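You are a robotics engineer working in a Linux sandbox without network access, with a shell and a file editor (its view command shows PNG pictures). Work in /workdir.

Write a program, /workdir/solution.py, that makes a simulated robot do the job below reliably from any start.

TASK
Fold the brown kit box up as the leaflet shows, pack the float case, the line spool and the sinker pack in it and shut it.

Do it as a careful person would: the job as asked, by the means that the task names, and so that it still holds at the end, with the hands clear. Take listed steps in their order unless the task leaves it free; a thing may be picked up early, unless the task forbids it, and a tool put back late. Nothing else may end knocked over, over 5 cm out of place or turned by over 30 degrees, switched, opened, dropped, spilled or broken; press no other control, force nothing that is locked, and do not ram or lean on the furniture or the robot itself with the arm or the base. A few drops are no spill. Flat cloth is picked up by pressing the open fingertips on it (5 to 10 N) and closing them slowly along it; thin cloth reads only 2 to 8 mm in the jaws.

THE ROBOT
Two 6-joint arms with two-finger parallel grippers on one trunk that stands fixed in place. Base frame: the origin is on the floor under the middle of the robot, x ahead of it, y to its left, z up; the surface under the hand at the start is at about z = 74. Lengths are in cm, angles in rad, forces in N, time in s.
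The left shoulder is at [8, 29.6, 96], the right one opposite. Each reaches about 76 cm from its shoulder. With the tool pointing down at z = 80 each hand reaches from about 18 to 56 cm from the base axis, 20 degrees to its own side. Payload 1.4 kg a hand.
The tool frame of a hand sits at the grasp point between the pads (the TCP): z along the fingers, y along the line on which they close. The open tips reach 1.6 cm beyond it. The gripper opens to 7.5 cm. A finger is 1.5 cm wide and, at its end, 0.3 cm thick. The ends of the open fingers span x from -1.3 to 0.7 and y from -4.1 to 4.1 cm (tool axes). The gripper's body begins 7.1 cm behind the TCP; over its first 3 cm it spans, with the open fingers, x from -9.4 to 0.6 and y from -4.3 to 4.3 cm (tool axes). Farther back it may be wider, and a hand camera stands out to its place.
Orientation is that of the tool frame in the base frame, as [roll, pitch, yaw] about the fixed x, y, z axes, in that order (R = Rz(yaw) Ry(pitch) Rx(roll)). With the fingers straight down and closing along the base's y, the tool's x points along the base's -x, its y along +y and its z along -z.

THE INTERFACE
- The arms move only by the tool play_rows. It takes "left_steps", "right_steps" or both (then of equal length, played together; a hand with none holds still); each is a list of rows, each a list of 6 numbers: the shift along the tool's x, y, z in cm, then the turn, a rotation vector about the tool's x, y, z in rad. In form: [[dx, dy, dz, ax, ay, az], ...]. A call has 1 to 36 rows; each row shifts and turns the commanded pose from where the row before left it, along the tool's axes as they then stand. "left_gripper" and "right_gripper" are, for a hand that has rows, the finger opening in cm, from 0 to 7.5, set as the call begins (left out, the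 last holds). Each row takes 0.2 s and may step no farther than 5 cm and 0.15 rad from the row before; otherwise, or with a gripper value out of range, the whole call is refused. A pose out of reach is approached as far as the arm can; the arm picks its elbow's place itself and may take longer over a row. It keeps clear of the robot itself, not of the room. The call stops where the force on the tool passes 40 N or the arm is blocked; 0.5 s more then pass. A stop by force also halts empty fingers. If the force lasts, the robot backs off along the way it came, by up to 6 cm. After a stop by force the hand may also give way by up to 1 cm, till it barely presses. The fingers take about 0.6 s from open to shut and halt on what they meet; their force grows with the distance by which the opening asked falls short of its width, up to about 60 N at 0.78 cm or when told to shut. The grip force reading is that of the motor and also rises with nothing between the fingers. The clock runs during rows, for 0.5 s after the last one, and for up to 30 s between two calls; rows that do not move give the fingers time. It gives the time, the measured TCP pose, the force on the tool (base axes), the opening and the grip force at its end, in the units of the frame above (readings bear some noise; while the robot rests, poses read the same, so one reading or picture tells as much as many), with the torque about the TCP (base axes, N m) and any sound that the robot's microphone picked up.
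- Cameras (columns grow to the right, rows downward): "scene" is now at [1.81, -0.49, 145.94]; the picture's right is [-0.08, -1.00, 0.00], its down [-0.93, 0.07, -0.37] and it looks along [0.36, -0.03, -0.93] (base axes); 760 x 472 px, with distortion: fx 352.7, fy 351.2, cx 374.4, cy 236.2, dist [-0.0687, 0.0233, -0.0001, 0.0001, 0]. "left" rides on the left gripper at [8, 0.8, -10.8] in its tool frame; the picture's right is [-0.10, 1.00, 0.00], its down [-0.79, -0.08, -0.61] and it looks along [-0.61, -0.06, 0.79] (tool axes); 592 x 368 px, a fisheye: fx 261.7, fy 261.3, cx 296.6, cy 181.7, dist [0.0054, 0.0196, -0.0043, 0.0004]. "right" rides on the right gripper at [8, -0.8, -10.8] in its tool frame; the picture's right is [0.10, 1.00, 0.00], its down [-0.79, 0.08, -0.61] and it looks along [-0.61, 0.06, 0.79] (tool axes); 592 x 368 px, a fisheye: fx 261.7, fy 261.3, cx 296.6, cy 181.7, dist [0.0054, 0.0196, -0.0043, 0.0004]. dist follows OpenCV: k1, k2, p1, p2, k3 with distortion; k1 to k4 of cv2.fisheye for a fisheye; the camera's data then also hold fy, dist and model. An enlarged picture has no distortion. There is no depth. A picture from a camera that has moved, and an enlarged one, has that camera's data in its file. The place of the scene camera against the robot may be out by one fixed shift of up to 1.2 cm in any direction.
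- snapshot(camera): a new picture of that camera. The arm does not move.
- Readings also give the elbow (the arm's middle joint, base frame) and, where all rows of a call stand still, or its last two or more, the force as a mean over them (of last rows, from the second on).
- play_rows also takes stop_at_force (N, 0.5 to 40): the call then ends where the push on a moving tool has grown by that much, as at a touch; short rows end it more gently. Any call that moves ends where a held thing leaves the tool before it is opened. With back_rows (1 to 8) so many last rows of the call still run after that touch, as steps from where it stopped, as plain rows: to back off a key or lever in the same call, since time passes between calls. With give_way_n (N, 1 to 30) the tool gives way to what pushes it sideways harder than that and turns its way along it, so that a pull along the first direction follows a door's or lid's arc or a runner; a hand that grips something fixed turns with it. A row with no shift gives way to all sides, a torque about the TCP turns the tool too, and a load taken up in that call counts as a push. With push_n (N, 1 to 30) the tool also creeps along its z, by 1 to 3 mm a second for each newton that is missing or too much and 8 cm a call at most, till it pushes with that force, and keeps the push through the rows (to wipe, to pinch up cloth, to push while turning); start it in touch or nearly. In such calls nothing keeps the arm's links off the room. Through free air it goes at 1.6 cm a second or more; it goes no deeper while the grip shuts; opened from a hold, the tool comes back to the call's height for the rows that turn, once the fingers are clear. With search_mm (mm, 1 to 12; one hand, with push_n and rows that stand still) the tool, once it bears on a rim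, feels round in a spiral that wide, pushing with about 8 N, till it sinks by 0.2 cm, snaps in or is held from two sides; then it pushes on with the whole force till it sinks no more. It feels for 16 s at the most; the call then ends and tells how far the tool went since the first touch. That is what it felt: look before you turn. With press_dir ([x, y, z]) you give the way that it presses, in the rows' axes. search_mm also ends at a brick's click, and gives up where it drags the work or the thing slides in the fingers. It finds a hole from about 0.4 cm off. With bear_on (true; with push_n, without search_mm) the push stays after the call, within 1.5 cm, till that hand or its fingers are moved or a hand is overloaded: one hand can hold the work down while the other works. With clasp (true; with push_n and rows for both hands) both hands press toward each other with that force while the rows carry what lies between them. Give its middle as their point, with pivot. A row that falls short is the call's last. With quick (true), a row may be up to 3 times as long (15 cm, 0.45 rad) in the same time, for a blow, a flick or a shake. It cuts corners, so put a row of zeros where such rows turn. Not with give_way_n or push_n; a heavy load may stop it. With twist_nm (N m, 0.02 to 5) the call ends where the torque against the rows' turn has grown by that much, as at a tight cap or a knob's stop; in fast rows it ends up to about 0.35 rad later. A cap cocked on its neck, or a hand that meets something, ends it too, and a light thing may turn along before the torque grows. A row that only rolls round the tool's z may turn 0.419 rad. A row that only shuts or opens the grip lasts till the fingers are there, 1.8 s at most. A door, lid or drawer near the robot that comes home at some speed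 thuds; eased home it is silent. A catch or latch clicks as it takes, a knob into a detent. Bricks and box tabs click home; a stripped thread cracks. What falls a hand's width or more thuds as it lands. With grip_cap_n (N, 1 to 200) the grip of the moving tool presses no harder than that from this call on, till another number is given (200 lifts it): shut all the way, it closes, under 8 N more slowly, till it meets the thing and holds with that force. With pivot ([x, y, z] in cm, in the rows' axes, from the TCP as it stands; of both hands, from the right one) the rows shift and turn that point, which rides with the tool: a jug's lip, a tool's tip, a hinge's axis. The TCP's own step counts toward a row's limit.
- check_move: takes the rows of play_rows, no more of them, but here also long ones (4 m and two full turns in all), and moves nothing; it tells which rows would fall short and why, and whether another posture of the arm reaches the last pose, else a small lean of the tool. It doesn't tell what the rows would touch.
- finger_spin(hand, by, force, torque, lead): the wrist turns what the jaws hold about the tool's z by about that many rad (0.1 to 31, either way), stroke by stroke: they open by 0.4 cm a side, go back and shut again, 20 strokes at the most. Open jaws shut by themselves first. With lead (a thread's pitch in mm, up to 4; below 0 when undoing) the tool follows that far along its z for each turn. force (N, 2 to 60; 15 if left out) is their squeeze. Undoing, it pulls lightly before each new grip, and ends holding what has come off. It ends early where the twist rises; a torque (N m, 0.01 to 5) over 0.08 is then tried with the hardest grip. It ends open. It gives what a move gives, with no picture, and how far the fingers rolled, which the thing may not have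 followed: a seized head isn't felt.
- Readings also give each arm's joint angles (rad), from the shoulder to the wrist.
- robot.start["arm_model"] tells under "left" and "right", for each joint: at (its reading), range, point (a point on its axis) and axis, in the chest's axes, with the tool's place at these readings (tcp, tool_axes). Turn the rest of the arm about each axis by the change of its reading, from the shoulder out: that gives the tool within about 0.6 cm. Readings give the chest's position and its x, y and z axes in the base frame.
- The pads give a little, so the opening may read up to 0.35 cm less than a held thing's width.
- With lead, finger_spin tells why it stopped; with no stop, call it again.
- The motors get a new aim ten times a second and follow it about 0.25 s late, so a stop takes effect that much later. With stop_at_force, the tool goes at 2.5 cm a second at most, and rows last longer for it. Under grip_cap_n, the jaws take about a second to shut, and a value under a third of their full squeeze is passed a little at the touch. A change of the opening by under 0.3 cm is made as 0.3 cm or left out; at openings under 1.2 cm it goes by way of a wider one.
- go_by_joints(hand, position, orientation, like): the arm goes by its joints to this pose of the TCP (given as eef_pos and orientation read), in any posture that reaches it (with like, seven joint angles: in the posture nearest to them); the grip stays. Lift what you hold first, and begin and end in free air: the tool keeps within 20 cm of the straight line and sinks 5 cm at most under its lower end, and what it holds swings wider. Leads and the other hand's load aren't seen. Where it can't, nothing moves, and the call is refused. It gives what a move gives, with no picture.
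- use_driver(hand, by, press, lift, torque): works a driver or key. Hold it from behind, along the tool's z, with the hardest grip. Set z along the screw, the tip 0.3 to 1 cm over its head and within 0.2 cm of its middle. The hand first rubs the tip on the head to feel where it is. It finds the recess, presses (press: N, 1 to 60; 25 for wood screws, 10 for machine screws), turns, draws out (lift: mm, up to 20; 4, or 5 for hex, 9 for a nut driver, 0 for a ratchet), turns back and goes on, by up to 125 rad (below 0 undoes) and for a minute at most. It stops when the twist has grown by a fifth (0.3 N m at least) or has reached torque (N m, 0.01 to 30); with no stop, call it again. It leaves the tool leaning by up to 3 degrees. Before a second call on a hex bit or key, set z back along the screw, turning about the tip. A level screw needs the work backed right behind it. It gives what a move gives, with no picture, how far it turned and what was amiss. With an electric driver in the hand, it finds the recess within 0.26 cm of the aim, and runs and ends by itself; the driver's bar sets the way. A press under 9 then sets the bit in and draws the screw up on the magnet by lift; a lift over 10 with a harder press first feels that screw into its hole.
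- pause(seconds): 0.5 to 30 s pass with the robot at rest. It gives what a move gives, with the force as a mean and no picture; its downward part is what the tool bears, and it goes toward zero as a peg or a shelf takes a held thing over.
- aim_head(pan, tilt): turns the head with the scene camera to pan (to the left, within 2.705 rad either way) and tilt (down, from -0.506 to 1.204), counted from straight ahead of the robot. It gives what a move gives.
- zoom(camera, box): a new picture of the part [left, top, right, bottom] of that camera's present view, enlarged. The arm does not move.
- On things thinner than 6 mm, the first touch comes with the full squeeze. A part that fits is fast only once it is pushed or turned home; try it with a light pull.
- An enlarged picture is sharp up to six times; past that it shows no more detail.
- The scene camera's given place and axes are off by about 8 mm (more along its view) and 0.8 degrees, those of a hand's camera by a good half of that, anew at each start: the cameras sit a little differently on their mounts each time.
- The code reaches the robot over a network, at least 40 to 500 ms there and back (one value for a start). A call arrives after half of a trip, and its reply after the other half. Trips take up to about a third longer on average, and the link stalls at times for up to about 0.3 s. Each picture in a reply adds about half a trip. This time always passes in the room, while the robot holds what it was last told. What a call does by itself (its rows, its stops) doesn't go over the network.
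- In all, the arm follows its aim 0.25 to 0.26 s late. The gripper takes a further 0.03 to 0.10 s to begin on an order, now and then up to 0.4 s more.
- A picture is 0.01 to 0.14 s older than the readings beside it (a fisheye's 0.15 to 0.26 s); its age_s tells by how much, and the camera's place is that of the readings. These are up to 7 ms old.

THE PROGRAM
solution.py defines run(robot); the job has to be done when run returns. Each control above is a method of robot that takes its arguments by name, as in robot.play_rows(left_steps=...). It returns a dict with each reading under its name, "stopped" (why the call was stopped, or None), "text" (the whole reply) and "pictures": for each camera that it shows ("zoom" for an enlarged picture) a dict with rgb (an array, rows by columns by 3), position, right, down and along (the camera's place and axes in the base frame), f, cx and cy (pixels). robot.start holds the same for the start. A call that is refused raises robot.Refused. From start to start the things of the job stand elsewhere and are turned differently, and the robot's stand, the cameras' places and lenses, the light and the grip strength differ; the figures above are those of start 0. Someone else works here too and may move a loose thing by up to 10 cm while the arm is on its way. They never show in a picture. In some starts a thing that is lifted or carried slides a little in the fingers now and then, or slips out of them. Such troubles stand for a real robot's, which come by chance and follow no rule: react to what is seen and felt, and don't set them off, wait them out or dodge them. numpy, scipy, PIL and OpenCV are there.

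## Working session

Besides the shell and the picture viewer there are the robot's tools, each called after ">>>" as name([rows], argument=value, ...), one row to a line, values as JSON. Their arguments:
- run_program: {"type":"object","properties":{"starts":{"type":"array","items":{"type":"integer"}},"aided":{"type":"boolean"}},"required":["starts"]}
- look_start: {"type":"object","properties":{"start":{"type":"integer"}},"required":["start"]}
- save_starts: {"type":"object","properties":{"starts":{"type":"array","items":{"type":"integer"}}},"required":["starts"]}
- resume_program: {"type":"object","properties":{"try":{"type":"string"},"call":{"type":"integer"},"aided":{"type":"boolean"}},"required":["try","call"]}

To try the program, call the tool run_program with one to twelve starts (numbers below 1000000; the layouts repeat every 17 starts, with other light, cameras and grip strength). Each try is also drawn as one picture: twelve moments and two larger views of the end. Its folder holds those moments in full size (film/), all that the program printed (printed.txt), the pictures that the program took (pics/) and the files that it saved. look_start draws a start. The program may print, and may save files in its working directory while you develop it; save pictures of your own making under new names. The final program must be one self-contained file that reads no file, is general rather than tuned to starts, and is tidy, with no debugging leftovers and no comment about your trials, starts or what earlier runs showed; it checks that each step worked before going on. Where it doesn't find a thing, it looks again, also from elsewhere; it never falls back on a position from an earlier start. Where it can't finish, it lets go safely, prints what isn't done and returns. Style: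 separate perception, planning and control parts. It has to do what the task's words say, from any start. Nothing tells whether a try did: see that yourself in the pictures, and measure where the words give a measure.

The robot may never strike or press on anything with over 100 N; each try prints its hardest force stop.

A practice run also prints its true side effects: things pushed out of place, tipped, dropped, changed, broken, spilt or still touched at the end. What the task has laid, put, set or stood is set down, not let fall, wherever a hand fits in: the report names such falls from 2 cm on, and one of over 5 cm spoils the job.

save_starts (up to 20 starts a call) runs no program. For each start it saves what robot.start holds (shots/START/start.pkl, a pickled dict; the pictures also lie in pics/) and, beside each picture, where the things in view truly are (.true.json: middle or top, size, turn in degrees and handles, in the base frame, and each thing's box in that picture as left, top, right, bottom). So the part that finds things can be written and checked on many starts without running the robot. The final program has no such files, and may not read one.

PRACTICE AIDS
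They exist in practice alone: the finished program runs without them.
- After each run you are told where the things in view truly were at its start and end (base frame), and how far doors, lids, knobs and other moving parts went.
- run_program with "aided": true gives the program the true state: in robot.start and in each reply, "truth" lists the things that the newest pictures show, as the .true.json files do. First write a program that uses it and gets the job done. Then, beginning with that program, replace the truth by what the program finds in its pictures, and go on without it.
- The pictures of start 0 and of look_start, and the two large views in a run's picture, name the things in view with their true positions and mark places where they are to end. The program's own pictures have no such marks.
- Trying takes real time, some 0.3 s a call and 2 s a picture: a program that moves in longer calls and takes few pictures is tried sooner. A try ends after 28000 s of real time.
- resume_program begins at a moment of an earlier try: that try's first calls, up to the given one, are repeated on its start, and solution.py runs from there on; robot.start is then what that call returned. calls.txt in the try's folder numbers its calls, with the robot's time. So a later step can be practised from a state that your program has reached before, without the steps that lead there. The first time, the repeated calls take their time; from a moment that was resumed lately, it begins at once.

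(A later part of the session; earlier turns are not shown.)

```bash
cd /workdir; cat src/c_vision.py src/d_kin.py src/f_arm.py
```

```text
# ======================================================================================
# Perception: cameras, and fitting the box model to a picture
# ======================================================================================

def project(camera, points):
    """Pixel coordinates of points in the base frame."""
    q = np.asarray(points, float) - camera["position"]
    x, y, z = q @ camera["right"], q @ camera["down"], q @ camera["along"]
    k = camera.get("dist")
    if camera.get("model") == "fisheye":
        r = np.hypot(x, y) + 1e-12
        t = np.arctan2(r, z)
        scale = t * np.polyval([*k[::-1], 1], t * t) / r
    else:
        scale = 1 / np.maximum(z, 1e-3)
        if camera.get("model") == "radial":
            scale = scale * np.polyval([k[4], k[1], k[0], 1], np.minimum((x * x + y * y) * scale ** 2, 2.5))
    return np.stack([camera["cx"] + camera["f"] * x * scale,
                     camera["cy"] + camera.get("fy", camera["f"]) * y * scale], -1)


def sample(image, uv):
    return map_coordinates(image, [uv[..., 1], uv[..., 0]], order=1, mode="nearest")


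def _panel_rims(spacing=0.5):
    """Points along the rims of both faces of each panel: panel's number, point, direction."""
    rows = []
    for i, (*_, outline) in enumerate(PANELS.values()):
        for a, b in zip(outline, np.roll(outline, -1, 0)):
            length = np.linalg.norm(b - a)
            if length > 0.9:
                rows += [(i, *(a + (b - a) * t / length), z, *((b - a) / length), 0)
                         for t in np.linspace(0.3, length - 0.3, int(length / spacing)) for z in (0, CARD)]
    rows = np.array(rows)
    return rows[:, 0].astype(int), rows[:, 1:4], rows[:, 4:]


RIM_PANEL, RIM_POINT, RIM_WAY = _panel_rims()


def cast(box, eye, targets):
    """First hit of the rays from `eye` through `targets`: panel (-1: none), face, ray parameter."""
    panel, face, depth = np.full(len(targets), -1), np.zeros(len(targets), int), np.full(len(targets), np.inf)
    for i, (name, (t, R)) in enumerate(box.placements.items()):
        normals, offsets = SOLIDS[name]
        rate = (targets - eye) @ (R @ normals.T) + 1e-12
        reach = (offsets - normals @ (R.T @ (eye - t))) / rate
        entering = np.where(rate < 0, reach, -np.inf)
        enter, leave = entering.max(1), np.where(rate > 0, reach, np.inf).min(1)
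        hit = (enter < leave) & (enter > 0) & (enter < depth)
        panel[hit], face[hit], depth[hit] = i, np.minimum(entering.argmax(1), 2)[hit], enter[hit]
    return panel, face, depth


def rim_points(box, which=slice(None), flat=RIM_POINT):
    shifts, turns = (np.array(x)[RIM_PANEL[which]] for x in zip(*box.placements.values()))
    return shifts + np.einsum("nij,nj->ni", turns, flat[which])


def silhouette(box, camera):
    """Rim points that stand against the background: their numbers, pixels and outward normals."""
    eye, points = camera["position"], rim_points(box)
    across = np.cross(rim_points(box, flat=RIM_POINT + RIM_WAY) - points, points - eye)
    across /= np.linalg.norm(across, axis=1)[:, None] + 1e-9
    one, two = (cast(box, eye, points + s * 0.04 * across)[0] for s in (1, -1))
    across *= np.where(one < 0, 1, -1)[:, None]
    keep = np.flatnonzero(((one < 0) != (two < 0)) & (cast(box, eye, points + 0.35 * across)[0] < 0))
    uv = project(camera, points[keep])
    way = project(camera, rim_points(box, keep, RIM_POINT + 0.05 * RIM_WAY)) - uv
    normal = way[:, ::-1] * (1, -1) / (np.linalg.norm(way, axis=1)[:, None] + 1e-9)
    normal *= np.sign((normal * (project(camera, points[keep] + 0.05 * across[keep]) - uv)).sum(1))[:, None]
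    height, width = camera["rgb"].shape[:2]
    inside = (uv > 4).all(1) & (uv < (width - 5, height - 5)).all(1)
    return keep[inside], uv[inside], normal[inside]


def fit_box(camera, box, spread=None, shift=1.0, tilt=0.1, reaches=(40, 20, 10, 5, 3, 3)):
    """Fit the box to a picture, in the frame in which that picture's camera is given."""
    spread = spread or {}
    rgb = camera["rgb"].astype(np.float32)
    redness = cv2.GaussianBlur(rgb[..., 0] - rgb[..., 1], (0, 0), 0.8)
    light = cv2.GaussianBlur(rgb.sum(2), (0, 0), 0.8) + 20
    pivot = camera["position"] + camera["along"] * np.linalg.norm(box.origin - camera["position"])
    sigma = np.r_[[shift] * 3, [tilt] * 3, list(spread.values())]

    def moved(x):
        R = rot(x[3:6])
        angles = dict(box.angles, **{name: box.angles[name] + d for name, d in zip(spread, x[6:])})
        return Box(pivot + R @ (box.origin - pivot) + x[:3], R @ box.R, angles)

    x = np.zeros(len(sigma))
    for reach in reaches:
        which, uv, normal = silhouette(moved(x), camera)
        steps = np.arange(-reach - 2, reach + 2.01, 0.5)
        line = uv[:, None] + steps[None, :, None] * normal[:, None]
        red = sample(redness, line)
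        hue = red / sample(light, line)
        drop = red[:, 2:-6] - red[:, 6:-2]
        score = np.where((hue[:, :-8] > 0.025) & (hue[:, 8:] < -0.02), drop, 0) * np.exp(-0.5 * (steps[4:-4] / reach) ** 2)
        i, k = np.arange(len(uv)), np.clip(score.argmax(1), 1, score.shape[1] - 2)
        a, b, c = drop[i, k - 1], drop[i, k], drop[i, k + 1]
        offset = steps[4:-4][k] + 0.25 * np.clip((a - c) / (a - 2 * b + c - 1e-6), -1, 1)
        good = score.max(1) > 6
        which, seen, normal = which[good], (uv + offset[:, None] * normal)[good], normal[good]
        noise = max(0.5, reach / 6)

        def misfit(x):
            return np.r_[((project(camera, rim_points(moved(x), which)) - seen) * normal).sum(1) / noise, x / sigma]

        result = least_squares(misfit, x, x_scale=sigma, loss="soft_l1" if reach > 8 else "cauchy", max_nfev=12)
        x = result.x
    return moved(x), int((abs(result.fun[:len(which)]) < 2).sum())


# ======================================================================================
# Planning: kinematics
# ======================================================================================

class Kinematics:
    """One arm: a base joint, three parallel pitch joints, a wrist yaw and a roll."""

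    JOINTS = [0, 1, 3, 4, 5, 6]
    STIFFNESS = vec(80, 80, 80, 10, 10, 10) * 100     # N cm / rad

    def __init__(self, start, hand):
        model, chest = start["arm_model"][hand], np.array(start["chest axes"]).T
        origin = np.array(start["chest position"])
        self.limits = np.array(model["range"])[self.JOINTS]
        self.points = np.array(model["point"])[self.JOINTS] @ chest.T + origin
        self.axes = np.array([unit(chest @ a) for a in np.array(model["axis"])[self.JOINTS]])
        self.tool = (chest @ model["tcp"] + origin,
                     Rotation.from_matrix(chest @ np.array(model["tool_axes"]).T).as_matrix())
        self.tool, self.points, self.axes = self.chain(-np.array(model["at"])[self.JOINTS])
        self.wrist = self.points[4] + self.axes[4] * (self.axes[4] @ (self.points[5] - self.points[4]))
        ahead = unit(cross(self.axes[1], UP))
        self.plane = np.column_stack([ahead, cross(UP, ahead), UP])
        self.in_plane = [complex(*((p - self.points[0]) @ self.plane)[[2, 0]]) for p in (*self.points[1:4], self.wrist)]

    def chain(self, q):
        """Tool pose, and a point and the direction of each joint's axis."""
        R, t, points, axes = np.eye(3), np.zeros(3), np.zeros((6, 3)), np.zeros((6, 3))
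        for i in range(6):
            points[i], axes[i] = R @ self.points[i] + t, R @ self.axes[i]
            step = rot(axes[i] * q[i])
            R, t = step @ R, step @ (t - points[i]) + points[i]
        return (R @ self.tool[0] + t, R @ self.tool[1]), points, axes

    def pose(self, q):
        return self.chain(q)[0]

    def solve(self, pose):
        """Elbow-up joint angles of a tool pose, and their least distance from a limit (rad)."""
        D = pose[1] @ self.tool[1].T
        wrist = pose[0] + D @ (self.wrist - self.tool[0]) - self.points[0]
        F = self.plane
        x, y, z = wrist @ F
        heading = np.arctan2(y, x)
        M = rot(-UP * heading) @ F.T @ D @ F
        s = np.sign(self.axes[4] @ F[:, 0])
        yaw = np.arccos(np.clip(M[1, 1], -1, 1))
        pitch, roll = np.arctan2(s * M[0, 1], s * M[2, 1]), np.arctan2(s * M[1, 0], -s * M[1, 2])
        shoulder, elbow, joint, centre = self.in_plane
        upper, fore = elbow - shoulder, joint - elbow
        span = complex(z, np.hypot(x, y)) - (centre - joint) * np.exp(1j * pitch) - shoulder
        cosine = (abs(span) ** 2 - abs(upper) ** 2 - abs(fore) ** 2) / (2 * abs(upper) * abs(fore))
        bend = np.arccos(np.clip(cosine, -1, 1))
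        q2 = bend - np.angle(fore / upper)
        q1 = np.angle(span / (upper + fore * np.exp(1j * q2)))
        q = vec(heading * np.sign(self.axes[0] @ UP), q1, q2, pitch - q1 - q2, yaw, roll)
        q = (q + np.pi) % (2 * np.pi) - np.pi
        room = min((q - self.limits[:, 0]).min(), (self.limits[:, 1] - q).min())
        return q, min(room, 2 * (0.97 - cosine))

    def pushing(self, pose, force, at=None):
        """The command under which the soft arm stands at `pose` and exerts `force` at `at`."""
        q, _ = self.solve(pose)
        rest, points, axes = self.chain(q)
        at = pose[0] + 1.6 * pose[1][:, 2] if at is None else at
        bent = self.pose(q + np.cross(axes, at - points) @ force / self.STIFFNESS)
        return pose[0] + bent[0] - rest[0], bent[1] @ rest[1].T @ pose[1]


# ======================================================================================
# Control: the arms
# ======================================================================================

class Stopped(Trouble):
    """A move ended early or fell short."""


class Arms:
    """Keeps each hand's commanded pose, and turns absolute poses into rows."""

    def __init__(self, robot):
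        self.robot, self.reply = robot, robot.start
        self.kinematics = {h: Kinematics(robot.start, h) for h in HANDS}
        self.command = {h: self.pose(h) for h in HANDS}

    def pose(self, hand):
        return (np.array(self.reply[hand + "_eef_pos"], float),
                Rotation.from_euler("xyz", self.reply[hand + "_orientation"]).as_matrix())

    def tip(self, hand, on_tool=(0.0, 0.0, 1.6)):
        p, R = self.pose(hand)
        return p + R @ on_tool

    def force(self, hand):
        return np.array(self.reply[hand + "_ft_force"], float)

    def opening(self, hand):
        return self.reply[hand + "_gripper_width"]

    def squeeze(self, hand):
        return self.reply[hand + "_finger_force"]

    def load_centre(self, hand):
        """Where, along the tool's y, the fingertips bear their load."""
        R = self.pose(hand)[1]
        force = R.T @ self.force(hand)
        moment = R.T @ self.reply[hand + "_moment"] * 100 - np.cross((0, 0, 1.6), force)
        return moment[0] / min(force[2], -2.0)

    def rows(self, hand, poses):
        rows, (p, R) = [], self.command[hand]
        for q, Q in poses:
            rows.append([*map(float, R.T @ (q - p)), *map(float, rotvec(R.T @ Q))])
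            p, R = q, Q
        return rows

    def follow(self, hand, poses, grip=None, **options):
        """Go through the poses; raises Stopped where the arm did not."""
        path, last = [], self.command[hand]
        for pose in poses:
            path += straight(last, pose, 4.5, 0.14)
            last = pose
        if grip is not None:
            options[hand + "_gripper"] = float(np.clip(grip, 0, 7.5))
        for i in range(0, len(path), 36):
            part = path[i:i + 36]
            self.reply = self.robot.play_rows(**{hand + "_steps": self.rows(hand, part)}, **options)
            self.command[hand] = part[-1]
            short = [key for key in self.reply if key.startswith(hand + " hand out of reach")]
            if self.reply["stopped"] or short:
                self.command[hand] = self.pose(hand)
                raise Stopped(f"{hand} hand: {self.reply['stopped'] or 'out of reach'}")

    def go(self, hand, pose, rows=1, step=3.0, **options):
        self.follow(hand, straight(self.command[hand], pose, step, rows=rows), **options)

    def hold_still(self, hand, rows=2, **options):
        self.follow(hand, [self.command[hand]] * rows, **options)

    def sweep(self, hand, a, b):
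        """Poses from `a` to `b` along which the joints turn evenly and the tool does not sag."""
        kin = self.kinematics[hand]
        qa, qb = kin.solve(a)[0], kin.solve(b)[0]
        n = max(2, int(np.ceil(max(abs(qb - qa).max() / 0.11, np.linalg.norm(b[0] - a[0]) / 4))))
        poses = []
        for s in np.arange(1, n) / n:
            p, R = kin.pose(qa + (qb - qa) * s)
            p[2] = max(p[2], min(a[0][2], b[0][2]))
            poses.append((p, R))
        return poses + [b]

    def travel(self, hand, pose, height=12.0, **options):
        """Go to a pose by way of free air, with the tool `height` above the table on the way."""
        def raised(T):
            return shifted(T, UP * max(0.0, TABLE_Z + height - T[0][2]))

        a, b = raised(self.command[hand]), raised(pose)
        self.follow(hand, [a] + self.sweep(hand, a, b) + straight(b, pose, 3.0), **options)
```

```bash
cd /workdir; cat src/e_plan.py; cat dev/b.sh dev/start0.py dev/dbg.py dev/off.py
```

```text
# ======================================================================================
# Planning: reach and clearance
# ======================================================================================

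PLATE_X, PLATE_Z = 16.8, 87.5      # front edge and middle height of the plate that carries the arms
TABLE_DEPTH = 43.0                 # free depth of the table, up to the leaflet
FINGER = np.array([(x, 0, z) for x, z in ((0, 1.2), (0.2, -0.6), (-2.3, -0.6), (0.2, -2.4), (-2, -2.4), (-4.1, -2.4),
                                          (0.2, -4.8), (-3, -4.8), (-6.5, -4.8))])
HAND = np.array([(x, y, z, 1.0) for x in (-8.4, -5.7, -3.1, -0.4) for y in (-3.3, 0, 3.3) for z in (-8.1, -10.5)]
                + [(8, 0, -10.8, 2.0), (5.5, 0, -12.5, 1.3), (2.5, 0, -12.5, 1.3), (-4.4, 0, -13, 3.5), (-4.4, 0, -16.6, 4.3)])
IMPOSSIBLE = 9.0
OVERFOLD = 144
SIDE = {1: "side+", -1: "side-"}


class Stance:
    """An arm with its tool at a pose, as a set of balls; the fingers come first."""

    def __init__(self, kinematics, pose, opening, touching=()):
        self.kinematics, self.pose, self.opening, self.touching = kinematics, pose, opening, touching
        self.joints, self.room = kinematics.solve(pose)

    def balls(self):
        shoulder, elbow, wrist = self.kinematics.chain(self.joints)[1][1:4]
        side = vec(0, self.opening / 2 + 0.2, 0)
        on_tool = np.vstack([FINGER + side, FINGER - side, HAND[:, :3]])
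        centres = np.vstack([self.pose[0] + on_tool @ self.pose[1].T,
                             np.linspace(wrist, elbow, 6), np.linspace(elbow, shoulder, 5)[1:4]])
        return centres, np.r_[[0.4] * 2 * len(FINGER), HAND[:, 3], 4.8, 3.8, 3.8, 4.0, 5.0, 5.8, 4.5, 4.2, 4.2]


class Room:
    """The table, what lies on it, and the arms above it."""

    def __init__(self, kinematics, edge, items):
        self.kinematics, self.edge, self.items = kinematics, edge, items

    def stance(self, hand, pose, opening=0.3, *touching):
        return Stance(self.kinematics[hand], pose, opening, touching)

    def holding(self, grip, box):
        return self.stance(grip.hand, grip.pose(box), 0.3, grip.panel)

    def reaching(self, grip, box, steep, back=0.0):
        return self.stance(grip.hand, backed(grip.steep(box, steep), back), grip.opening(steep), grip.panel)

    def crowding(self, box):
        """How near the box comes to the items, the leaflet and the table's edge: 0 is clear, 1 is in touch."""
        gap = min(box.distance(item.outline()).min() for item in self.items.values())
        x, _, z = box.corners().T
        plate = np.maximum(x - PLATE_X, PLATE_Z - 2 - z).min()
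        return max(0.0, 1 - min(gap, plate, self.edge + TABLE_DEPTH - x.max()) / 3, 1 - (box.origin[0] - self.edge - 3) / 5)

    def strain(self, box, stance, beside=None):
        """How tight a stance is: 0 is easy, 1 is at a limit or in touch with something."""
        worst = 1 - stance.room / 0.2
        if worst >= 1:
            return worst
        centres, radii = stance.balls
        x, z = centres[:, 0], centres[:, 2]
        fingers, hand = 2 * len(FINGER), 2 * len(FINGER) + len(HAND)
        plate = np.hypot(np.maximum(x - PLATE_X, 0), np.maximum(abs(z - PLATE_Z) - 1.5, 0))
        gaps = np.minimum(plate, self.edge + TABLE_DEPTH + np.maximum(z - TABLE_Z, 0) / 5 - x)[:hand + 2]
        gaps[fingers:] = np.minimum(gaps, z[:hand + 2] - TABLE_Z)[fingers:]
        for item in self.items.values():
            if item.name not in stance.touching:
                gaps = np.minimum(gaps, item.distance(centres[:hand + 2]))
        gaps = np.minimum(gaps, np.r_[box.distance(centres[:fingers], stance.touching) + 1,
                                      box.distance(centres[fingers:hand + 2])])
        worst = max(worst, 1 - (gaps - radii[:hand + 2]).min() / 2)
        if beside is not None:
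            others, other_radii = beside.balls
            apart = np.linalg.norm(centres[:, None] - others, axis=2) - radii[:, None] - other_radii
            worst = max(worst, 1 - (apart.min() - 1) / 4)
        return max(worst, 0.0)

    def worst(self, moments):
        """The greatest strain of (box, stance[, the other arm's stance]) moments."""
        worst = 0.0
        for moment in moments:
            worst = max(worst, self.strain(*moment))
            if worst > 0.85:
                return IMPOSSIBLE
        return worst


def cheapest(options, rate, what=None):
    """The (cost, option) of least total, from (cost, option) pairs and a rating that adds to the cost."""
    best = (IMPOSSIBLE, None)
    for cost, option in sorted(options, key=lambda pair: pair[0]):
        if cost >= best[0]:
            break
        best = min(best, (cost + rate(option), option), key=lambda pair: pair[0])
    if what and best[1] is None:
        raise Trouble(f"no way to {what}")
    return best


class Item:
    """A thing to pack, lying flat."""

    SIZES = {"float case": (12.5, 4.2, 1.8), "line spool": (5.4, 5.4, 1.7), "sinker pack": (5.8, 4.4, 1.8)}

    def __init__(self, name, x, y, yaw):
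        self.name, self.size, self.yaw = name, vec(*self.SIZES[name]), yaw
        self.centre, self.R = vec(x, y, TABLE_Z + self.size[2] / 2), turn(UP, yaw)

    def outline(self):
        grid = np.array(list(itertools.product(np.linspace(-0.5, 0.5, 5), (-0.5, 0.5), (-0.5, 0.5))))
        return self.centre + (grid * self.size) @ self.R.T

    def distance(self, points):
        return np.linalg.norm(np.maximum(abs((points - self.centre) @ self.R) - self.size / 2, 0), axis=1)


# ======================================================================================
# Planning: grips on the box
# ======================================================================================

class Grip:
    """Jaws on the two faces of a panel.  They come over the free edge at `edge` (flat blank's u, v),
    which faces `outward`, lean by `lean` along that edge, and reach `depth` into the panel."""

    EDGES = {"side": (13.77, 0), "wing": (12.55, 22.5), "flap": (0, 33.0), "inne": (0, -18.93), "fron": (13.6, -11.3),
             "back": (13.6, 11.3)}

    def __init__(self, hand, panel, along, lean, facing, depth=2.3):
        self.hand, self.panel, self.along, self.lean, self.facing, self.depth = hand, panel, along, lean, facing, depth
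        side = {"+": 1, "-": -1}.get(panel[-1], 0)
        self.outward = vec(side, 0, 0) if side else PANELS[panel][2]
        sideways = cross(self.outward, UP)
        self.edge = vec(*self.EDGES[panel[:4]], CARD / 2) * (side or 1, 1, 1) + along * sideways
        self.R = frame(-self.outward * cosd(lean) - sideways * sind(lean), sideways * facing)

    def __repr__(self):
        return f"{self.hand} {self.panel} along {self.along} lean {self.lean} facing {self.facing}"

    def pose(self, box):
        shift, R = box.place(self.panel)
        return tool_at(shift + R @ (self.edge - self.depth * self.outward), R @ self.R)

    @staticmethod
    def opening(steep):
        return 7.5 if steep > 10 else 4.0

    def steep(self, box, by):
        """The pose with the open jaws round the edge, the hand standing `by` degrees steeper than the panel."""
        shift, R = box.place(self.panel)
        Q = R @ turn(cross(self.outward, UP), by)
        return tool_at(shift + R @ self.edge + Q @ (UP * by / 35 - self.depth * self.outward), Q @ self.R)


def orientations(leans=(-40, -20, 0, 20, 40), rolls=range(0, 360, 45)):
    """(cost, rotation) pairs of a hand that points more or less down."""
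    for ahead, left, roll in itertools.product(leans, leans, rolls):
        down = -vec(np.tan(np.radians(ahead)), np.tan(np.radians(left)), 1)
        yield np.hypot(ahead, left) / 80, frame(down, vec(cosd(roll), sind(roll), 0))


class Lifter:
    """The outer finger's pad against the flap's cut edge, to raise the lid by friction."""

    OPENING, TOP = 3.0, 28

    def __init__(self, hand, lean, facing):
        self.hand, self.lean, self.facing = hand, lean, facing
        self.on_tool = vec(0.05 + 0.5 * np.clip(lean * facing / 4, -1, 1), -facing * self.OPENING / 2, 1.6)

    def __repr__(self):
        return f"{self.hand} lifter lean {self.lean} facing {self.facing}"

    @staticmethod
    def bent(box, angle):
        return box.folded({"back": angle, "lid": 0.9 * angle, "flap": 0.25 * angle})

    def pose(self, box, angle, beyond=0.0, height=0.0):
        across = box.way(1, 0, 0)
        R = turn(across, 1.3 * angle - 7) @ frame(box.way(-sind(self.lean), 0, -cosd(self.lean)), across * self.facing)
        return tool_at(self.bent(box, angle).on_panel("flap", 0, 33 + beyond, 0) + height * UP, R, self.on_tool)


# ======================================================================================
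# Planning: the steps
# ======================================================================================

def places(room, box, near, shifts=(-9, -6, -3, 0, 3, 6, 9, 12, -12), turns=(0, -15, 15)):
    """(cost, box) pairs of free places on the table round the place `near`."""
    for dx, dy, turned in itertools.product(shifts, shifts, turns):
        place = Box.on_table(near.origin[0] + dx, near.origin[1] + dy, near.yaw + turned, box.angles)
        crowding = room.crowding(place)
        if crowding < 0.8 or dx == dy == turned == 0:
            yield crowding + np.hypot(dx, dy) / 30 + abs(turned) / 100, place


def lid_hand(box):
    return "right" if box.way(0, 1, 0)[1] < 0 else "left"


def handle_options(hand):
    return [(abs(lean) / 50 + (45 - steep) / 60, (Grip(hand, "flap", 0, lean, facing), steep))
            for lean in (-30, -15, 0, 15, 30) for facing in (1, -1) for steep in (25, 35)]


def rate_taking(room, box, grip, steep):
    return room.worst((box, room.reaching(grip, box, steep, back)) for back in (4, 0))


def plan_lid_lift(room, box):
    """Where to slide the blank first, how to hold its base there, and how to lift its lid."""
    hand, found = lid_hand(box), {}

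    def rate_place(place):
        raised, rest = Lifter.bent(place, Lifter.TOP), place.folded({"back": 8, "lid": 6})
        crowding = max(room.crowding(Lifter.bent(place, angle)) for angle in (15, 22, Lifter.TOP))
        lifters = [(abs(lean) / 50, Lifter(hand, lean, facing)) for lean in (0, -10, 10, -20, 20, -30, 30) for facing in (1, -1)]
        cost, lifter = cheapest(lifters, lambda way: room.worst(
            (way.bent(place, angle), room.stance(hand, way.pose(place, angle, height=height), way.OPENING, "flap"))
            for angle, height in ((way.TOP, 0), (0, 5), (0, 0), (12, 0))))
        cost += cheapest(handle_options(hand), lambda option: rate_taking(room, rest, *option))[0]
        if cost >= IMPOSSIBLE or crowding > 0.85:
            return IMPOSSIBLE
        beside = room.stance(hand, lifter.pose(place, lifter.TOP), lifter.OPENING)
        pressing, R = cheapest(orientations(), lambda R: room.worst([
            (raised, room.stance(other(hand), tool_at(place.origin, R), 0, "base"), beside),
            (box, room.stance(other(hand), tool_at(box.origin, R), 0, "base")),
            (box, room.stance(other(hand), tool_at(box.origin + 5 * UP, R), 0))]))
        found[place] = R, lifter
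        return cost + pressing / 2

    options = [(cost + 0.4 * (np.linalg.norm(place.origin - box.origin) > 1), place)
               for cost, place in places(room, box, box, turns=(0,))]
    place = cheapest(options, rate_place, "lift the lid")[1]
    return (place, *found[place])


def plan_side_wall(room, box, handle, side):
    """Where the handle hand shows a side wall to the other hand, and how the two then fold it."""
    panel, hand = SIDE[side], other(handle.hand)
    middle = Box.on_table(max(39, room.edge + 8), box.origin[1], 180 * round(box.yaw / 180))

    @functools.cache
    def rolled(place, degrees):
        state = place.rolled(side, degrees, (-13.77 if degrees > 0 else 8.65) * side)
        holding = room.holding(handle, state)
        return state, holding, max(room.strain(state, holding), room.crowding(state) - 0.2)

    @functools.cache
    def rate_pinch(place, grip, up, steep):
        shown, holding, strain = rolled(place, up)
        return IMPOSSIBLE if strain > 0.85 else max(strain, room.worst(
            (shown, room.reaching(grip, shown, steep, back), holding) for back in (4, 0)))

    @functools.cache
    def rate_fold(place, grip, down):
        state, holding, strain = rolled(place, -down)
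        state = state.folded({panel: OVERFOLD})
        return IMPOSSIBLE if strain > 0.85 else max(strain, room.worst([(state, room.holding(grip, state), holding)]))

    def rate(option):
        place, grip, up, steep, down = option
        strain = rate_fold(place, grip, down)
        return strain if strain > 1 else max(strain, rate_pinch(place, grip, up, steep))

    grips = [Grip(hand, panel, -lean / 10, lean, facing) for lean in (-30, -15, 0, 15, 30) for facing in (1, -1)]
    options = [(cost + abs(grip.lean) / 100 + (up + down) / 120 + (steep - 35) / 50, (place, grip, up, steep, down))
               for cost, place in places(room, box, middle) for grip in grips
               for up, steep in ((15, 35), (15, 45), (30, 45), (45, 45)) for down in (0, 20, 40)]
    return cheapest(options, rate, "fold the " + panel)
#!/bin/bash
cd /workdir; cat src/[a-f]*.py dev/start0.py dev/dbg.py "$@" > solution.py; python3 -c "import ast;ast.parse(open('solution.py').read())"
START0={'arm_model': {'left': {'at': [-0.60982, 0.08604, 0.0, 1.61199, 1.43431, 1.58528, -0.60737], 'range': [[-2.58309, 3.01942], [-1.53589, 2.05949], [0.0, 0.0], [0.03491, 3.05433], [-1.53589, 1.53589], [0.03491, 3.10669], [-2.05949, 2.05949]], 'point': [[6.0, 30.0, -4.09], [7.64, 31.14, 0.0], [7.64, 31.14, 0.0], [9.5, 32.44, 26.3], [30.05, 46.8, 29.14], [33.34, 49.1, 21.78], [30.1, 46.9, 18.21]], 'axis': [[0.0, 0.0, -1.0], [-0.5727, 0.8198, 0.0], [0.0, 0.0, 0.0], [-0.5727, 0.8198, 0.0], [-0.5727, 0.8198, 0.0], [0.8197, 0.5727, 0.0092], [0.0008, -0.0172, 0.9999]], 'slides': [False, False, False, False, False, False, False], 'tcp': [25.69, 47.11, 5.12], 'tool_axes': [[-1.0, -0.0025, 0.0007], [-0.0025, 0.9999, 0.0172], [-0.0008, 0.0172, -0.9999]]}, 'right': {'at': [0.59394, 0.366, 0.0, 1.49837, 1.26938, 1.57743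, 0.59184], 'range': [[-2.58309, 3.01942], [-1.53589, 2.05949], [0.0, 0.0], [0.03491, 3.05433], [-1.53589, 1.53589], [0.03491, 3.10669], [-2.05949, 2.05949]], 'point': [[6.0, -30.0, -4.09], [7.66, -28.88, 0.0], [7.66, -28.88, 0.0], [15.49, -23.59, 24.65], [36.36, -9.49, 23.31], [39.68, -7.25, 15.94], [36.45, -9.47, 12.38]], 'axis': [[0.0, 0.0, 1.0], [-0.5597, 0.8287, 0.0], [0.0, 0.0, 0.0], [-0.5597, 0.8287, 0.0], [-0.5597, 0.8287, 0.0], [-0.8287, -0.5596, -0.0079], [0.0102, -0.0011, -0.9999]], 'slides': [False, False, False, False, False, False, False], 'tcp': [32.18, -9.49, -0.77], 'tool_axes': [[-0.9999, -0.0021, -0.0102], [-0.0021, 1.0, -0.0011], [0.0102, -0.0011, -0.9999]]}}, 'chest axes': [[1.0, 0.0004, 0.0], [-0.0004, 1.0, 0.0], [0.0, 0.0, 1.0]], 'chest position': [-0.01, 0.01, 96.0]}

# ---- development only
import builtins, pickle
np.set_printoptions(precision=2, suppress=True, linewidth=200)
_log=open('log.txt','w')
def print(*a,**k):
    builtins.print(*a,file=_log,**k); _log.flush()
def fmt(v,n=1): return '['+' '.join(f'{x:.{n}f}' for x in v)+']'
TRUE={'right side':'side+','left side':'side-','right front ear':'front ear+','left front ear':'front ear-','right back ear':'back ear+','left back ear':'back ear-',
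 'front wall':'front','wall top':'top','inner wall':'inner','back wall':'back','lid':'lid','lid flap':'flap','right lid wing':'wing+','left lid wing':'wing-'}
ABBR={'side+':'s+','side-':'s-','front ear+':'fe+','front ear-':'fe-','back ear+':'be+','back ear-':'be-','front':'F','top':'T','inner':'I','back':'B','lid':'L','flap':'fl','wing+':'w+','wing-':'w-'}
class Truth:
    def __init__(s): s.box=Box.on_table(0,0,0); s.tilt=0; s.items={}; s.shown={}
    def take(s,r):
        for t in r.get('truth',[]):
            n=t['name'].replace('brown kit box ','')
            if n in TRUE: s.box.angles[TRUE[n]]=t['now']
            elif n=='brown kit box': s.box=Box.on_table(*t['centre'][:2],t['yaw'],s.box.angles); s.tilt=t['tilt']; s.z=t['centre'][2]
            else: s.items[n]=t
    def text(s,full=False):
        o=' '.join(f'{ABBR[k]}={v:.0f}' for k,v in s.box.angles.items() if (full and abs(v)>0.5) or abs(v-s.shown.get(k,0))>0.9)
        s.shown.update({k:v for k,v in s.box.angles.items() if abs(v-s.shown.get(k,0))>0.9})
        b=f' B{fmt(s.box.origin[:2])}{s.box.yaw%360:.0f}'+(f'/{s.tilt:.0f}' if s.tilt else '')
        if b!=s.shown.get('b') or full: o+=b
        s.shown['b']=b; return o
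truth=Truth()
class Spy:
    """wraps the robot: logs each call"""
    def __init__(s,robot):
        s.r=robot; s.start=dict(robot.start); s.Refused=robot.Refused; s.n=0; s.quiet=False; truth.take(s.start)
        if 'arm_model' not in s.start: s.start.update({k:START0[k] for k in ('arm_model','chest axes','chest position')})
    def __getattr__(s,name):
        def call(**k):
            r=getattr(s.r,name)(**k); s.n+=1; truth.take(r)
            if name=='play_rows' and not s.quiet:
                o=f"#{s.n} {r['clock']:.0f}s"
                for h in HANDS:
                    if h+'_steps' in k:
                        R=Rotation.from_euler('xyz',r[h+'_orientation']).as_matrix(); b=truth.box
                        o+=f" {h[0]}{fmt(b.local(np.array(r[h+'_eef_pos'])+1.6*R[:,2]))} F{fmt(-b.R.T@r[h+'_ft_force'],0)} w{r[h+'_gripper_width']:.1f}/{r[h+'_finger_force']:.0f}"
                        F=R.T@r[h+'_ft_force']
                        if F[2]<-4: o+=f" c{(R.T@r[h+'_moment']*100-np.cross((0,0,1.6),F))[0]/F[2]:.1f}"
                ex=[l[:90] for l in r['text'].split('\n') if not l.startswith(('left_','right_','chest','head','clock','left joints','right joints','stops so','truth'))]
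                print(o,truth.text(),*ex)
            return r
        return call
def relook(A,h,box=None):
    c=A.robot.snapshot(camera=h)['pictures'][h]; t=truth.box
    b,n=fit_box(c,t); print('  fit',h,fmt(b.origin-t.origin),fmt(np.degrees(rotvec(b.R@t.R.T))),n); return b
def peek(A,h):
    A.robot.zoom(camera=h,box=[170,110,410,210])
def run(robot):
    A=Arms(Spy(robot))
    try: job(A)
    except Exception:
        import traceback; print(traceback.format_exc()[-700:])
    print('END',truth.text(True))
# offline import of the library
import glob,pickle,sys,json,time
src=''.join(open(f).read() for f in sorted(glob.glob('/workdir/src/[a-z]_*.py')))
exec(src)
np.set_printoptions(precision=2, suppress=True, linewidth=200)
def start(n): return pickle.load(open(f'/workdir/shots/{n}/start.pkl','rb'))
class Fake:
    def __init__(s,n): s.start=start(n)
def things(n): return {t['name']:t for f in glob.glob(f'/workdir/shots/{n}/pics/*.true.json') for t in json.load(open(f))['things']}
EDGE=[18,30,19,25,36,25,30,25,31,17,31,18,19,28,18,25,24]
def setup(n):
    T=things(n); b=T['brown kit box']; A=Arms(Fake(n))
    room=Room(A.kinematics,EDGE[n],{k:Item(k,*T[k]['centre'][:2],T[k]['yaw']) for k in Item.SIZES})
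    return A,room,Box.on_table(*b['centre'][:2],b['yaw'])
def bs(b): return f'({b.origin[0]:.0f},{b.origin[1]:.0f},{b.yaw%360:.0f})'
```

```bash
cd /workdir; cat old/f_ops_straddle.py; cat dev/x3.py dev/x2.py; ls pics tmp runs | head -120
```

```text
# ======================================================================================
# Planning: ways to place a hand
# ======================================================================================

PLATE_X, PLATE_Z = 16.8, 88.5
HAND_CORNERS = np.array([(x, y, z) for x in (-9.4, 0.6) for y in (-4.3, 4.3) for z in (-7.1, -12.0)]
                        + [(x, y, z) for x in (6.0, 10.5) for y in (-3.0, 3.0) for z in (-9.0, -13.5)])


def cramp(arms, hand, poses):
    """How hard a run of poses is for an arm: 0 is easy, above 1 is not to be tried."""
    worst = 0.0
    for pose in poses:
        corners = pose[0] + HAND_CORNERS @ pose[1].T
        plate = np.maximum(corners[:, 0] - PLATE_X, abs(corners[:, 2] - PLATE_Z) - 4).min()
        worst = max(worst, 1 - arms.kinematics[hand].solve(pose)[1] / 0.25, 1.3 - plate / 3)
    return worst


def best_way(arms, ways, what):
    """The easiest of several ways; each has `hand`, `cost` and `poses()`."""
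    rated = [(cramp(arms, w.hand, w.poses()), w) for w in ways]
    rated = sorted((r for r in rated if r[0] < 0.95), key=lambda r: r[0] + r[1].cost)
    if not rated:
        raise Trouble(f"no way to reach the {what}")
    print('  way', what, f'{rated[0][0]:.2f}', *[f'{k}={v}' for k, v in vars(rated[0][1]).items() if isinstance(v, (int, str))])
    return rated[0][1]


class Straddle:
    """Open jaws across a crease: the anchor finger stands inside it, the lifter outside the panel."""

    ANCHOR, LIFTER = -1, 1

    def __init__(self, arms, box, panel, hand, along, lean, facing):
        self.kin, self.box, self.panel, self.hand = arms.kinematics[hand], box, panel, hand
        self.along, self.lean, self.facing = along, lean, facing
        _, at, out, outline = PANELS[panel]
        self.length = np.median(np.sort((outline - at[:2]) @ out[:2])[-2:]) - (0.29 if panel == "inner" else 0)
        self.length += 0.68 if panel == "inner" else 0
        self.wide = min(7.5, self.length + 2.5)
        self.cost = abs(lean) / 40 + abs(along) / 40

    def axes(self):
        _, at, out, _ = PANELS[self.panel]
        crease = PANELS["top"][1] if self.panel == "inner" else at
        out, up = self.box.way(*out), self.box.way(*UP)
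        return self.box.point(*crease[:2], 0) + self.along * np.cross(out, up), out, np.cross(out, up), up

    def on_tool(self, finger, opening):
        corner = 0.05 + 0.5 * np.clip(self.lean * self.facing / 4, -1, 1)
        return corner, -finger * self.facing * opening / 2, 1.6

    def pose(self, finger, reach, height, tilt, opening, inward=0.0, down=0.0):
        """Command that has a fingertip `reach` outside the crease, pushing with the given forces."""
        crease, out, axis, up = self.axes()
        R = turn(axis, tilt) @ frame(-up * cosd(self.lean) - axis * sind(self.lean), axis * self.facing)
        point = crease + reach * out + height * up
        return self.kin.pushing(tool_at(point, R, self.on_tool(finger, opening)), -inward * out - down * up, point)

    def measure(self, arms, finger):
        crease, out, _, up = self.axes()
        tip = arms.tip(self.hand, self.on_tool(finger, arms.opening(self.hand))) - crease
        return tip @ out, tip @ up

    def poses(self):
        return [self.pose(self.LIFTER, self.length + 0.7, h, -6, self.wide) for h in (6, 0)] + [
            self.pose(self.ANCHOR, -2.2, 0.3, t, 6.5, down=f) for t in (-4, 30) for f in (0, 22)]


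class Pinch:
    """Jaws on the two faces of an upright side wall."""

    def __init__(self, box, side, hand, v, lean, facing):
        self.box, self.side, self.hand, self.v, self.lean, self.facing = box, side, hand, v, lean, facing
        self.cost = abs(lean) / 80 + abs(v - 3) / 40
        self.goal = box

    def pose(self, box, height=2.6):
        R = frame(box.way(0, -sind(self.lean), -cosd(self.lean)), box.way(0, self.facing, 0))
        return tool_at(box.point(8.65 * self.side, self.v, height), R)

    def poses(self):
        return [self.pose(b, h) for b in (self.box, self.goal) for h in (2.6, 9)]


# ======================================================================================
# Control: the steps of the job
# ======================================================================================

def park(arms, hand):
    s = 1 if hand == "left" else -1
    pose = vec(24, 42 * s, 100), frame(vec(0, 0, -1), vec(-1, 0, 0))
    if np.linalg.norm(arms.command[hand][0] - pose[0]) > 2:
        arms.travel(hand, pose, 16)


class Lever:
    """Folds a panel that lies flat, with one hand: the anchor finger pins the blank to the table,
    while the lifter bites the panel's cut edge and the hand tilts about the anchor."""

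    PRESS = 23

    def __init__(self, arms, way):
        self.arms, self.way, self.hand = arms, way, way.hand
        self.anchor = self.height = self.inside = self.tilt = None

    def standing(self, tilt, opening, inward=0, down=PRESS):
        self.tilt = tilt
        return self.way.pose(Straddle.ANCHOR, self.anchor, self.height, tilt, opening, inward, down)

    def land(self):
        """Set the lifter on the table, slide it against the edge, and bear down."""
        arms, way, hand = self.arms, self.way, self.hand

        def lifter(beyond, height, *force):
            return way.pose(way.LIFTER, way.length + beyond, height, -6, way.wide, *force)

        arms.follow(hand, [lifter(0.8, 1.6), lifter(0.8, 0.8)])
        arms.go(hand, lifter(0.8, -0.3, 1, 5), rows=3)
        floor = way.measure(arms, way.LIFTER)[1]
        arms.go(hand, lifter(-1.0, floor, 3, 5), rows=5)
        self.anchor, self.height = way.measure(arms, way.ANCHOR)[0] + 0.6, floor + CARD
        arms.go(hand, self.standing(-5, way.wide), rows=4)

    def bite(self):
        """Shift the load onto the anchor and close on the edge, keeping the lifter on the table."""
        arms, hand = self.arms, self.hand
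        asked = arms.opening(hand)
        for _ in range(12):
            centre, gripping = arms.load_centre(hand) * self.way.facing, arms.squeeze(hand) >= 7
            if gripping and centre > 1.5:
                self.inside = arms.opening(hand) - self.way.length
                return self.inside > 0.3
            asked -= 0.31 * (centre > -2.5 and not gripping)
            tilt = self.tilt + (1.2 if centre < -2.5 else 0.6 if centre < 1.5 else -0.5 if centre > 3 else 0)
            arms.go(hand, self.standing(tilt, max(asked, arms.opening(hand) - 0.3)), rows=2, grip=asked, grip_cap_n=200)
        return False

    def span(self, tilt, contact):
        """The opening at a tilt, while the edge sticks to the pad `contact` above the fingertip."""
        rise = min(contact + self.inside * sind(tilt), self.way.length)
        return self.inside * cosd(tilt) + np.sqrt(self.way.length ** 2 - rise ** 2)

    def lift(self, top):
        tilts = np.r_[np.arange(self.tilt + 0.8, 14, 0.8), np.linspace(15, top, int((top - 12) / 1.8))]
        self.arms.follow(self.hand, [self.standing(t, self.span(t, 0.1), min(3, 0.5 * i)) for i, t in enumerate(tilts)],
                         grip=self.span(top, 0.1) - 1.0, grip_cap_n=17)
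        return self.arms.squeeze(self.hand) > 5

    def let_back(self, tilt):
        """Open, so that the panel springs back, and tilt back round its edge."""
        wide = self.way.wide
        self.arms.go(self.hand, self.standing(self.tilt - 3, wide, 0, 15), rows=3, grip=wide)
        self.arms.go(self.hand, self.standing(tilt, wide, 0, 15 if tilt > 0 else self.PRESS), rows=4)

    def fold_on(self, over):
        """Close on the raised panel and tilt again; True once it lies flat against the pad."""
        arms, hand = self.arms, self.hand
        arms.go(hand, self.standing(2, arms.opening(hand) - 1.5), rows=3, grip=0, grip_cap_n=14)
        arms.hold_still(hand, 1, grip=0, grip_cap_n=14)
        contact = np.sqrt(max(self.way.length ** 2 - max(arms.opening(hand) - self.inside, 0) ** 2, 0))
        arms.follow(hand, [self.standing(t, self.span(t, contact)) for t in np.linspace(2, over, 9)[1:]],
                    grip=0, grip_cap_n=17)
        return arms.opening(hand) < self.inside + 1.5

    def finish(self, over):
        self.arms.go(self.hand, self.standing(over, min(self.arms.opening(self.hand), self.inside)), rows=2)
        self.arms.hold_still(self.hand, 1, grip=0, grip_cap_n=17)

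    def leave(self, opening):
        arms, way = self.arms, self.way
        arms.go(self.hand, self.standing(0, opening, 0, 6), rows=6, grip=opening)
        arms.follow(self.hand, [way.pose(way.ANCHOR, self.anchor, h, 0, opening) for h in (0.8, 3, 6, 9)])


def fold_flat_panel(arms, box, panel, over, rounds=4):
    way = best_way(arms, [Straddle(arms, box, panel, *choice) for choice in itertools.product(
        HANDS, (-3, 0, 3) if "wing" in panel else (0,) if panel == "inner" else (-4, 0, 4), range(-20, 21, 5), (1, -1))], panel)
    hand, lever = way.hand, Lever(arms, way)
    park(arms, other(hand))
    arms.travel(hand, way.pose(way.LIFTER, way.length + 0.7, 3.0, -6, way.wide), grip=way.wide)
    way.box = relook(arms, hand)
    lever.land()
    for _ in range(4):
        if not lever.bite():
            raise Trouble("no bite")
        if lever.lift(30):
            break
        lever.let_back(-4)
    for _ in range(rounds):
        lever.let_back(2)
        if lever.fold_on(over):
            lever.finish(over)
            break
    lever.leave(lever.inside + 2.5 if rounds else way.wide)


def move_box(arms, box, side, x, y, yaw):
    """Slide the box over the table by an upright side wall."""
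    ways = [Pinch(box, side, *choice) for choice in itertools.product(HANDS, (-3, 0, 3), range(-30, 31, 10), (1, -1))]
    for way in ways:
        way.goal = Box.on_table(x, y, yaw)
    way = best_way(arms, ways, "side wall")
    hand = way.hand
    park(arms, other(hand))
    arms.travel(hand, way.pose(box, 8), grip=4.5)
    seen = relook(arms, hand)
    arms.go(hand, way.pose(seen))
    arms.hold_still(hand, 4, grip=0, grip_cap_n=15)
    D = way.goal.R @ box.R.T
    goal = Box(seen.origin + way.goal.origin - box.origin + 0.2 * UP, D @ seen.R)
    arms.go(hand, way.pose(goal), step=1.5)
    arms.hold_still(hand, 2, grip=4.5)
    arms.go(hand, way.pose(goal, 9))

def gp(box,panel,ang,along,r,lean,facing,off=0):
    b=Box(box.origin,box.R,dict(box.angles,**{panel:ang})); t,R=b.placements()[panel]; _,at,out,_=PANELS[panel]
    axis=np.cross(out,UP)
    return tool_at(t+R@(at+out*r+axis*along-UP*off), frame(R@(-out*cosd(lean)-axis*sind(lean)), R@axis*facing))
def job(A):
    h='right'; P='side-'; box=truth.box
    g=lambda a,r,off=0,lean=40: gp(box,P,a,0,r,lean,1,off)
    print(cramp(A,h,[g(70,5.5,0.9)]),cramp(A,h,[shifted(g(70,5.5,0.9),UP*4)]));A.travel(h,g(70,5.5,0.9),height=8,grip=7.5)
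    box=relook(A,h)
    A.go(h,g(70,2.2,0.7),step=1.5); A.hold_still(h,2); peek(A,h)
    A.go(h,g(70,2.5),rows=4,grip=0,grip_cap_n=200); peek(A,h)
    last=70
    for top in (70,82,95,110,125,140,150):
        A.follow(h,[g(a,2.5) for a in np.linspace(last,top,int(abs(top-last)/5)+2)[1:]],grip=0)
        A.hold_still(h,3)
        A.go(h,g(top-15,2.5),rows=4,grip=7.5); A.hold_still(h,3)
        print('   rest after',top,truth.box.angles[P])
        last=max(70,truth.box.angles[P]); A.go(h,g(last,2.5),rows=2)
        A.go(h,g(last,2.5),rows=4,grip=0)
    A.go(h,g(last,2.5),rows=4,grip=7.5); A.go(h,g(last,9))
    A.robot.pause(seconds=20); A.hold_still(h,1)
    park(A,h); survey(A)
def attempt(arms,hand,lean,facing,yaw=0,cap=15,rows=2,panel='side+'):
    way=Straddle(arms,truth.box,panel,hand,4*facing*-1*0,lean,facing)
    A, B, length, wide = way.ANCHOR, way.LIFTER, way.length, way.wide
    park(arms, other(hand))
    arms.travel(hand, way.pose(B, length + 0.7, 3.0, -6, wide), 5, grip=wide)
    b=fit_box(arms.robot.snapshot(camera=hand)['pictures'][hand],truth.box)[0]
    c=b.point(13.77,0,0); D=turn(UP,yaw); way.box=Box(c+D@(b.origin-c),D@b.R)
    arms.go(hand, way.pose(B, length + 0.8, 0.8, -6, wide))
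    arms.go(hand, way.pose(B, length + 0.8, -0.3, -6, wide, 1, 5), rows=3)
    floor = way.measure(arms, B)[1]; o=truth.box.origin.copy()
    arms.go(hand, way.pose(B, length - 0.8, floor, -6, wide, 3, 5), rows=5)
    anchor, height = way.measure(arms, A)[0] + 0.4, floor + CARD
    out=f'{hand[0]} lean{lean} f{facing} yaw{yaw} cap{cap} rows{rows}: fl{floor:.1f} push{np.linalg.norm(truth.box.origin-o):.1f} '
    def standing(tilt, opening, down=22): return way.pose(A, anchor, height, tilt, opening, 0, down)
    arms.go(hand, standing(-6, wide), rows=4)
    asked = wide
    for tilt in np.arange(-4, 3, 1.5):
        asked -= 0.3 * (arms.squeeze(hand) < 7)
        arms.go(hand, standing(tilt, arms.opening(hand)), rows=2, grip=asked, grip_cap_n=200)
        out+=f'({arms.opening(hand):.2f} {arms.squeeze(hand):.0f} c{arms.load_centre(hand)*facing:.0f} {truth.box.angles[panel]:.1f})'
        if arms.squeeze(hand) >= 7 and arms.load_centre(hand) * way.facing > 2.5: break
    w=arms.opening(hand)
    for i,t in enumerate(tilt+np.array([1.5,3,5,7,9])):
        arms.go(hand,standing(t,w),rows=rows,**(dict(grip=w-1,grip_cap_n=cap) if i==0 and cap else {}))
        out+=f' {truth.box.angles[panel]:.1f}/{arms.squeeze(hand):.0f}'
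    print(out)
    arms.go(hand,standing(0,wide,5),rows=3,grip=wide,grip_cap_n=200)
    arms.go(hand,way.pose(B, length + 0.7, 3.0, -6, wide),rows=2)
def job(A):
    A.robot.quiet=True
    for h,f in (('left',1),('right',-1)):
        for k in (dict(lean=0),dict(lean=5),dict(lean=-5),dict(lean=0,cap=0),dict(lean=0,yaw=4),dict(lean=0,yaw=-4)):
            try: attempt(A,h,facing=f,**k)
            except Stopped as e: print(h,k,e)
pics:

runs:
002_start1
003_start1
004_start3
005_start3
006_start3
007_start3
008_start3
009_start3
010_start3
011_start3
012_start3
013_start3
014_start3
015_start3
016_start3
017_start3
018_start3
019_start3
020_start3
021_start3
022_start3
023_start3
024_start3

tmp:
a.png
b.png
log.txt
m0.png
m1.png
m2.png
o1
o2
```

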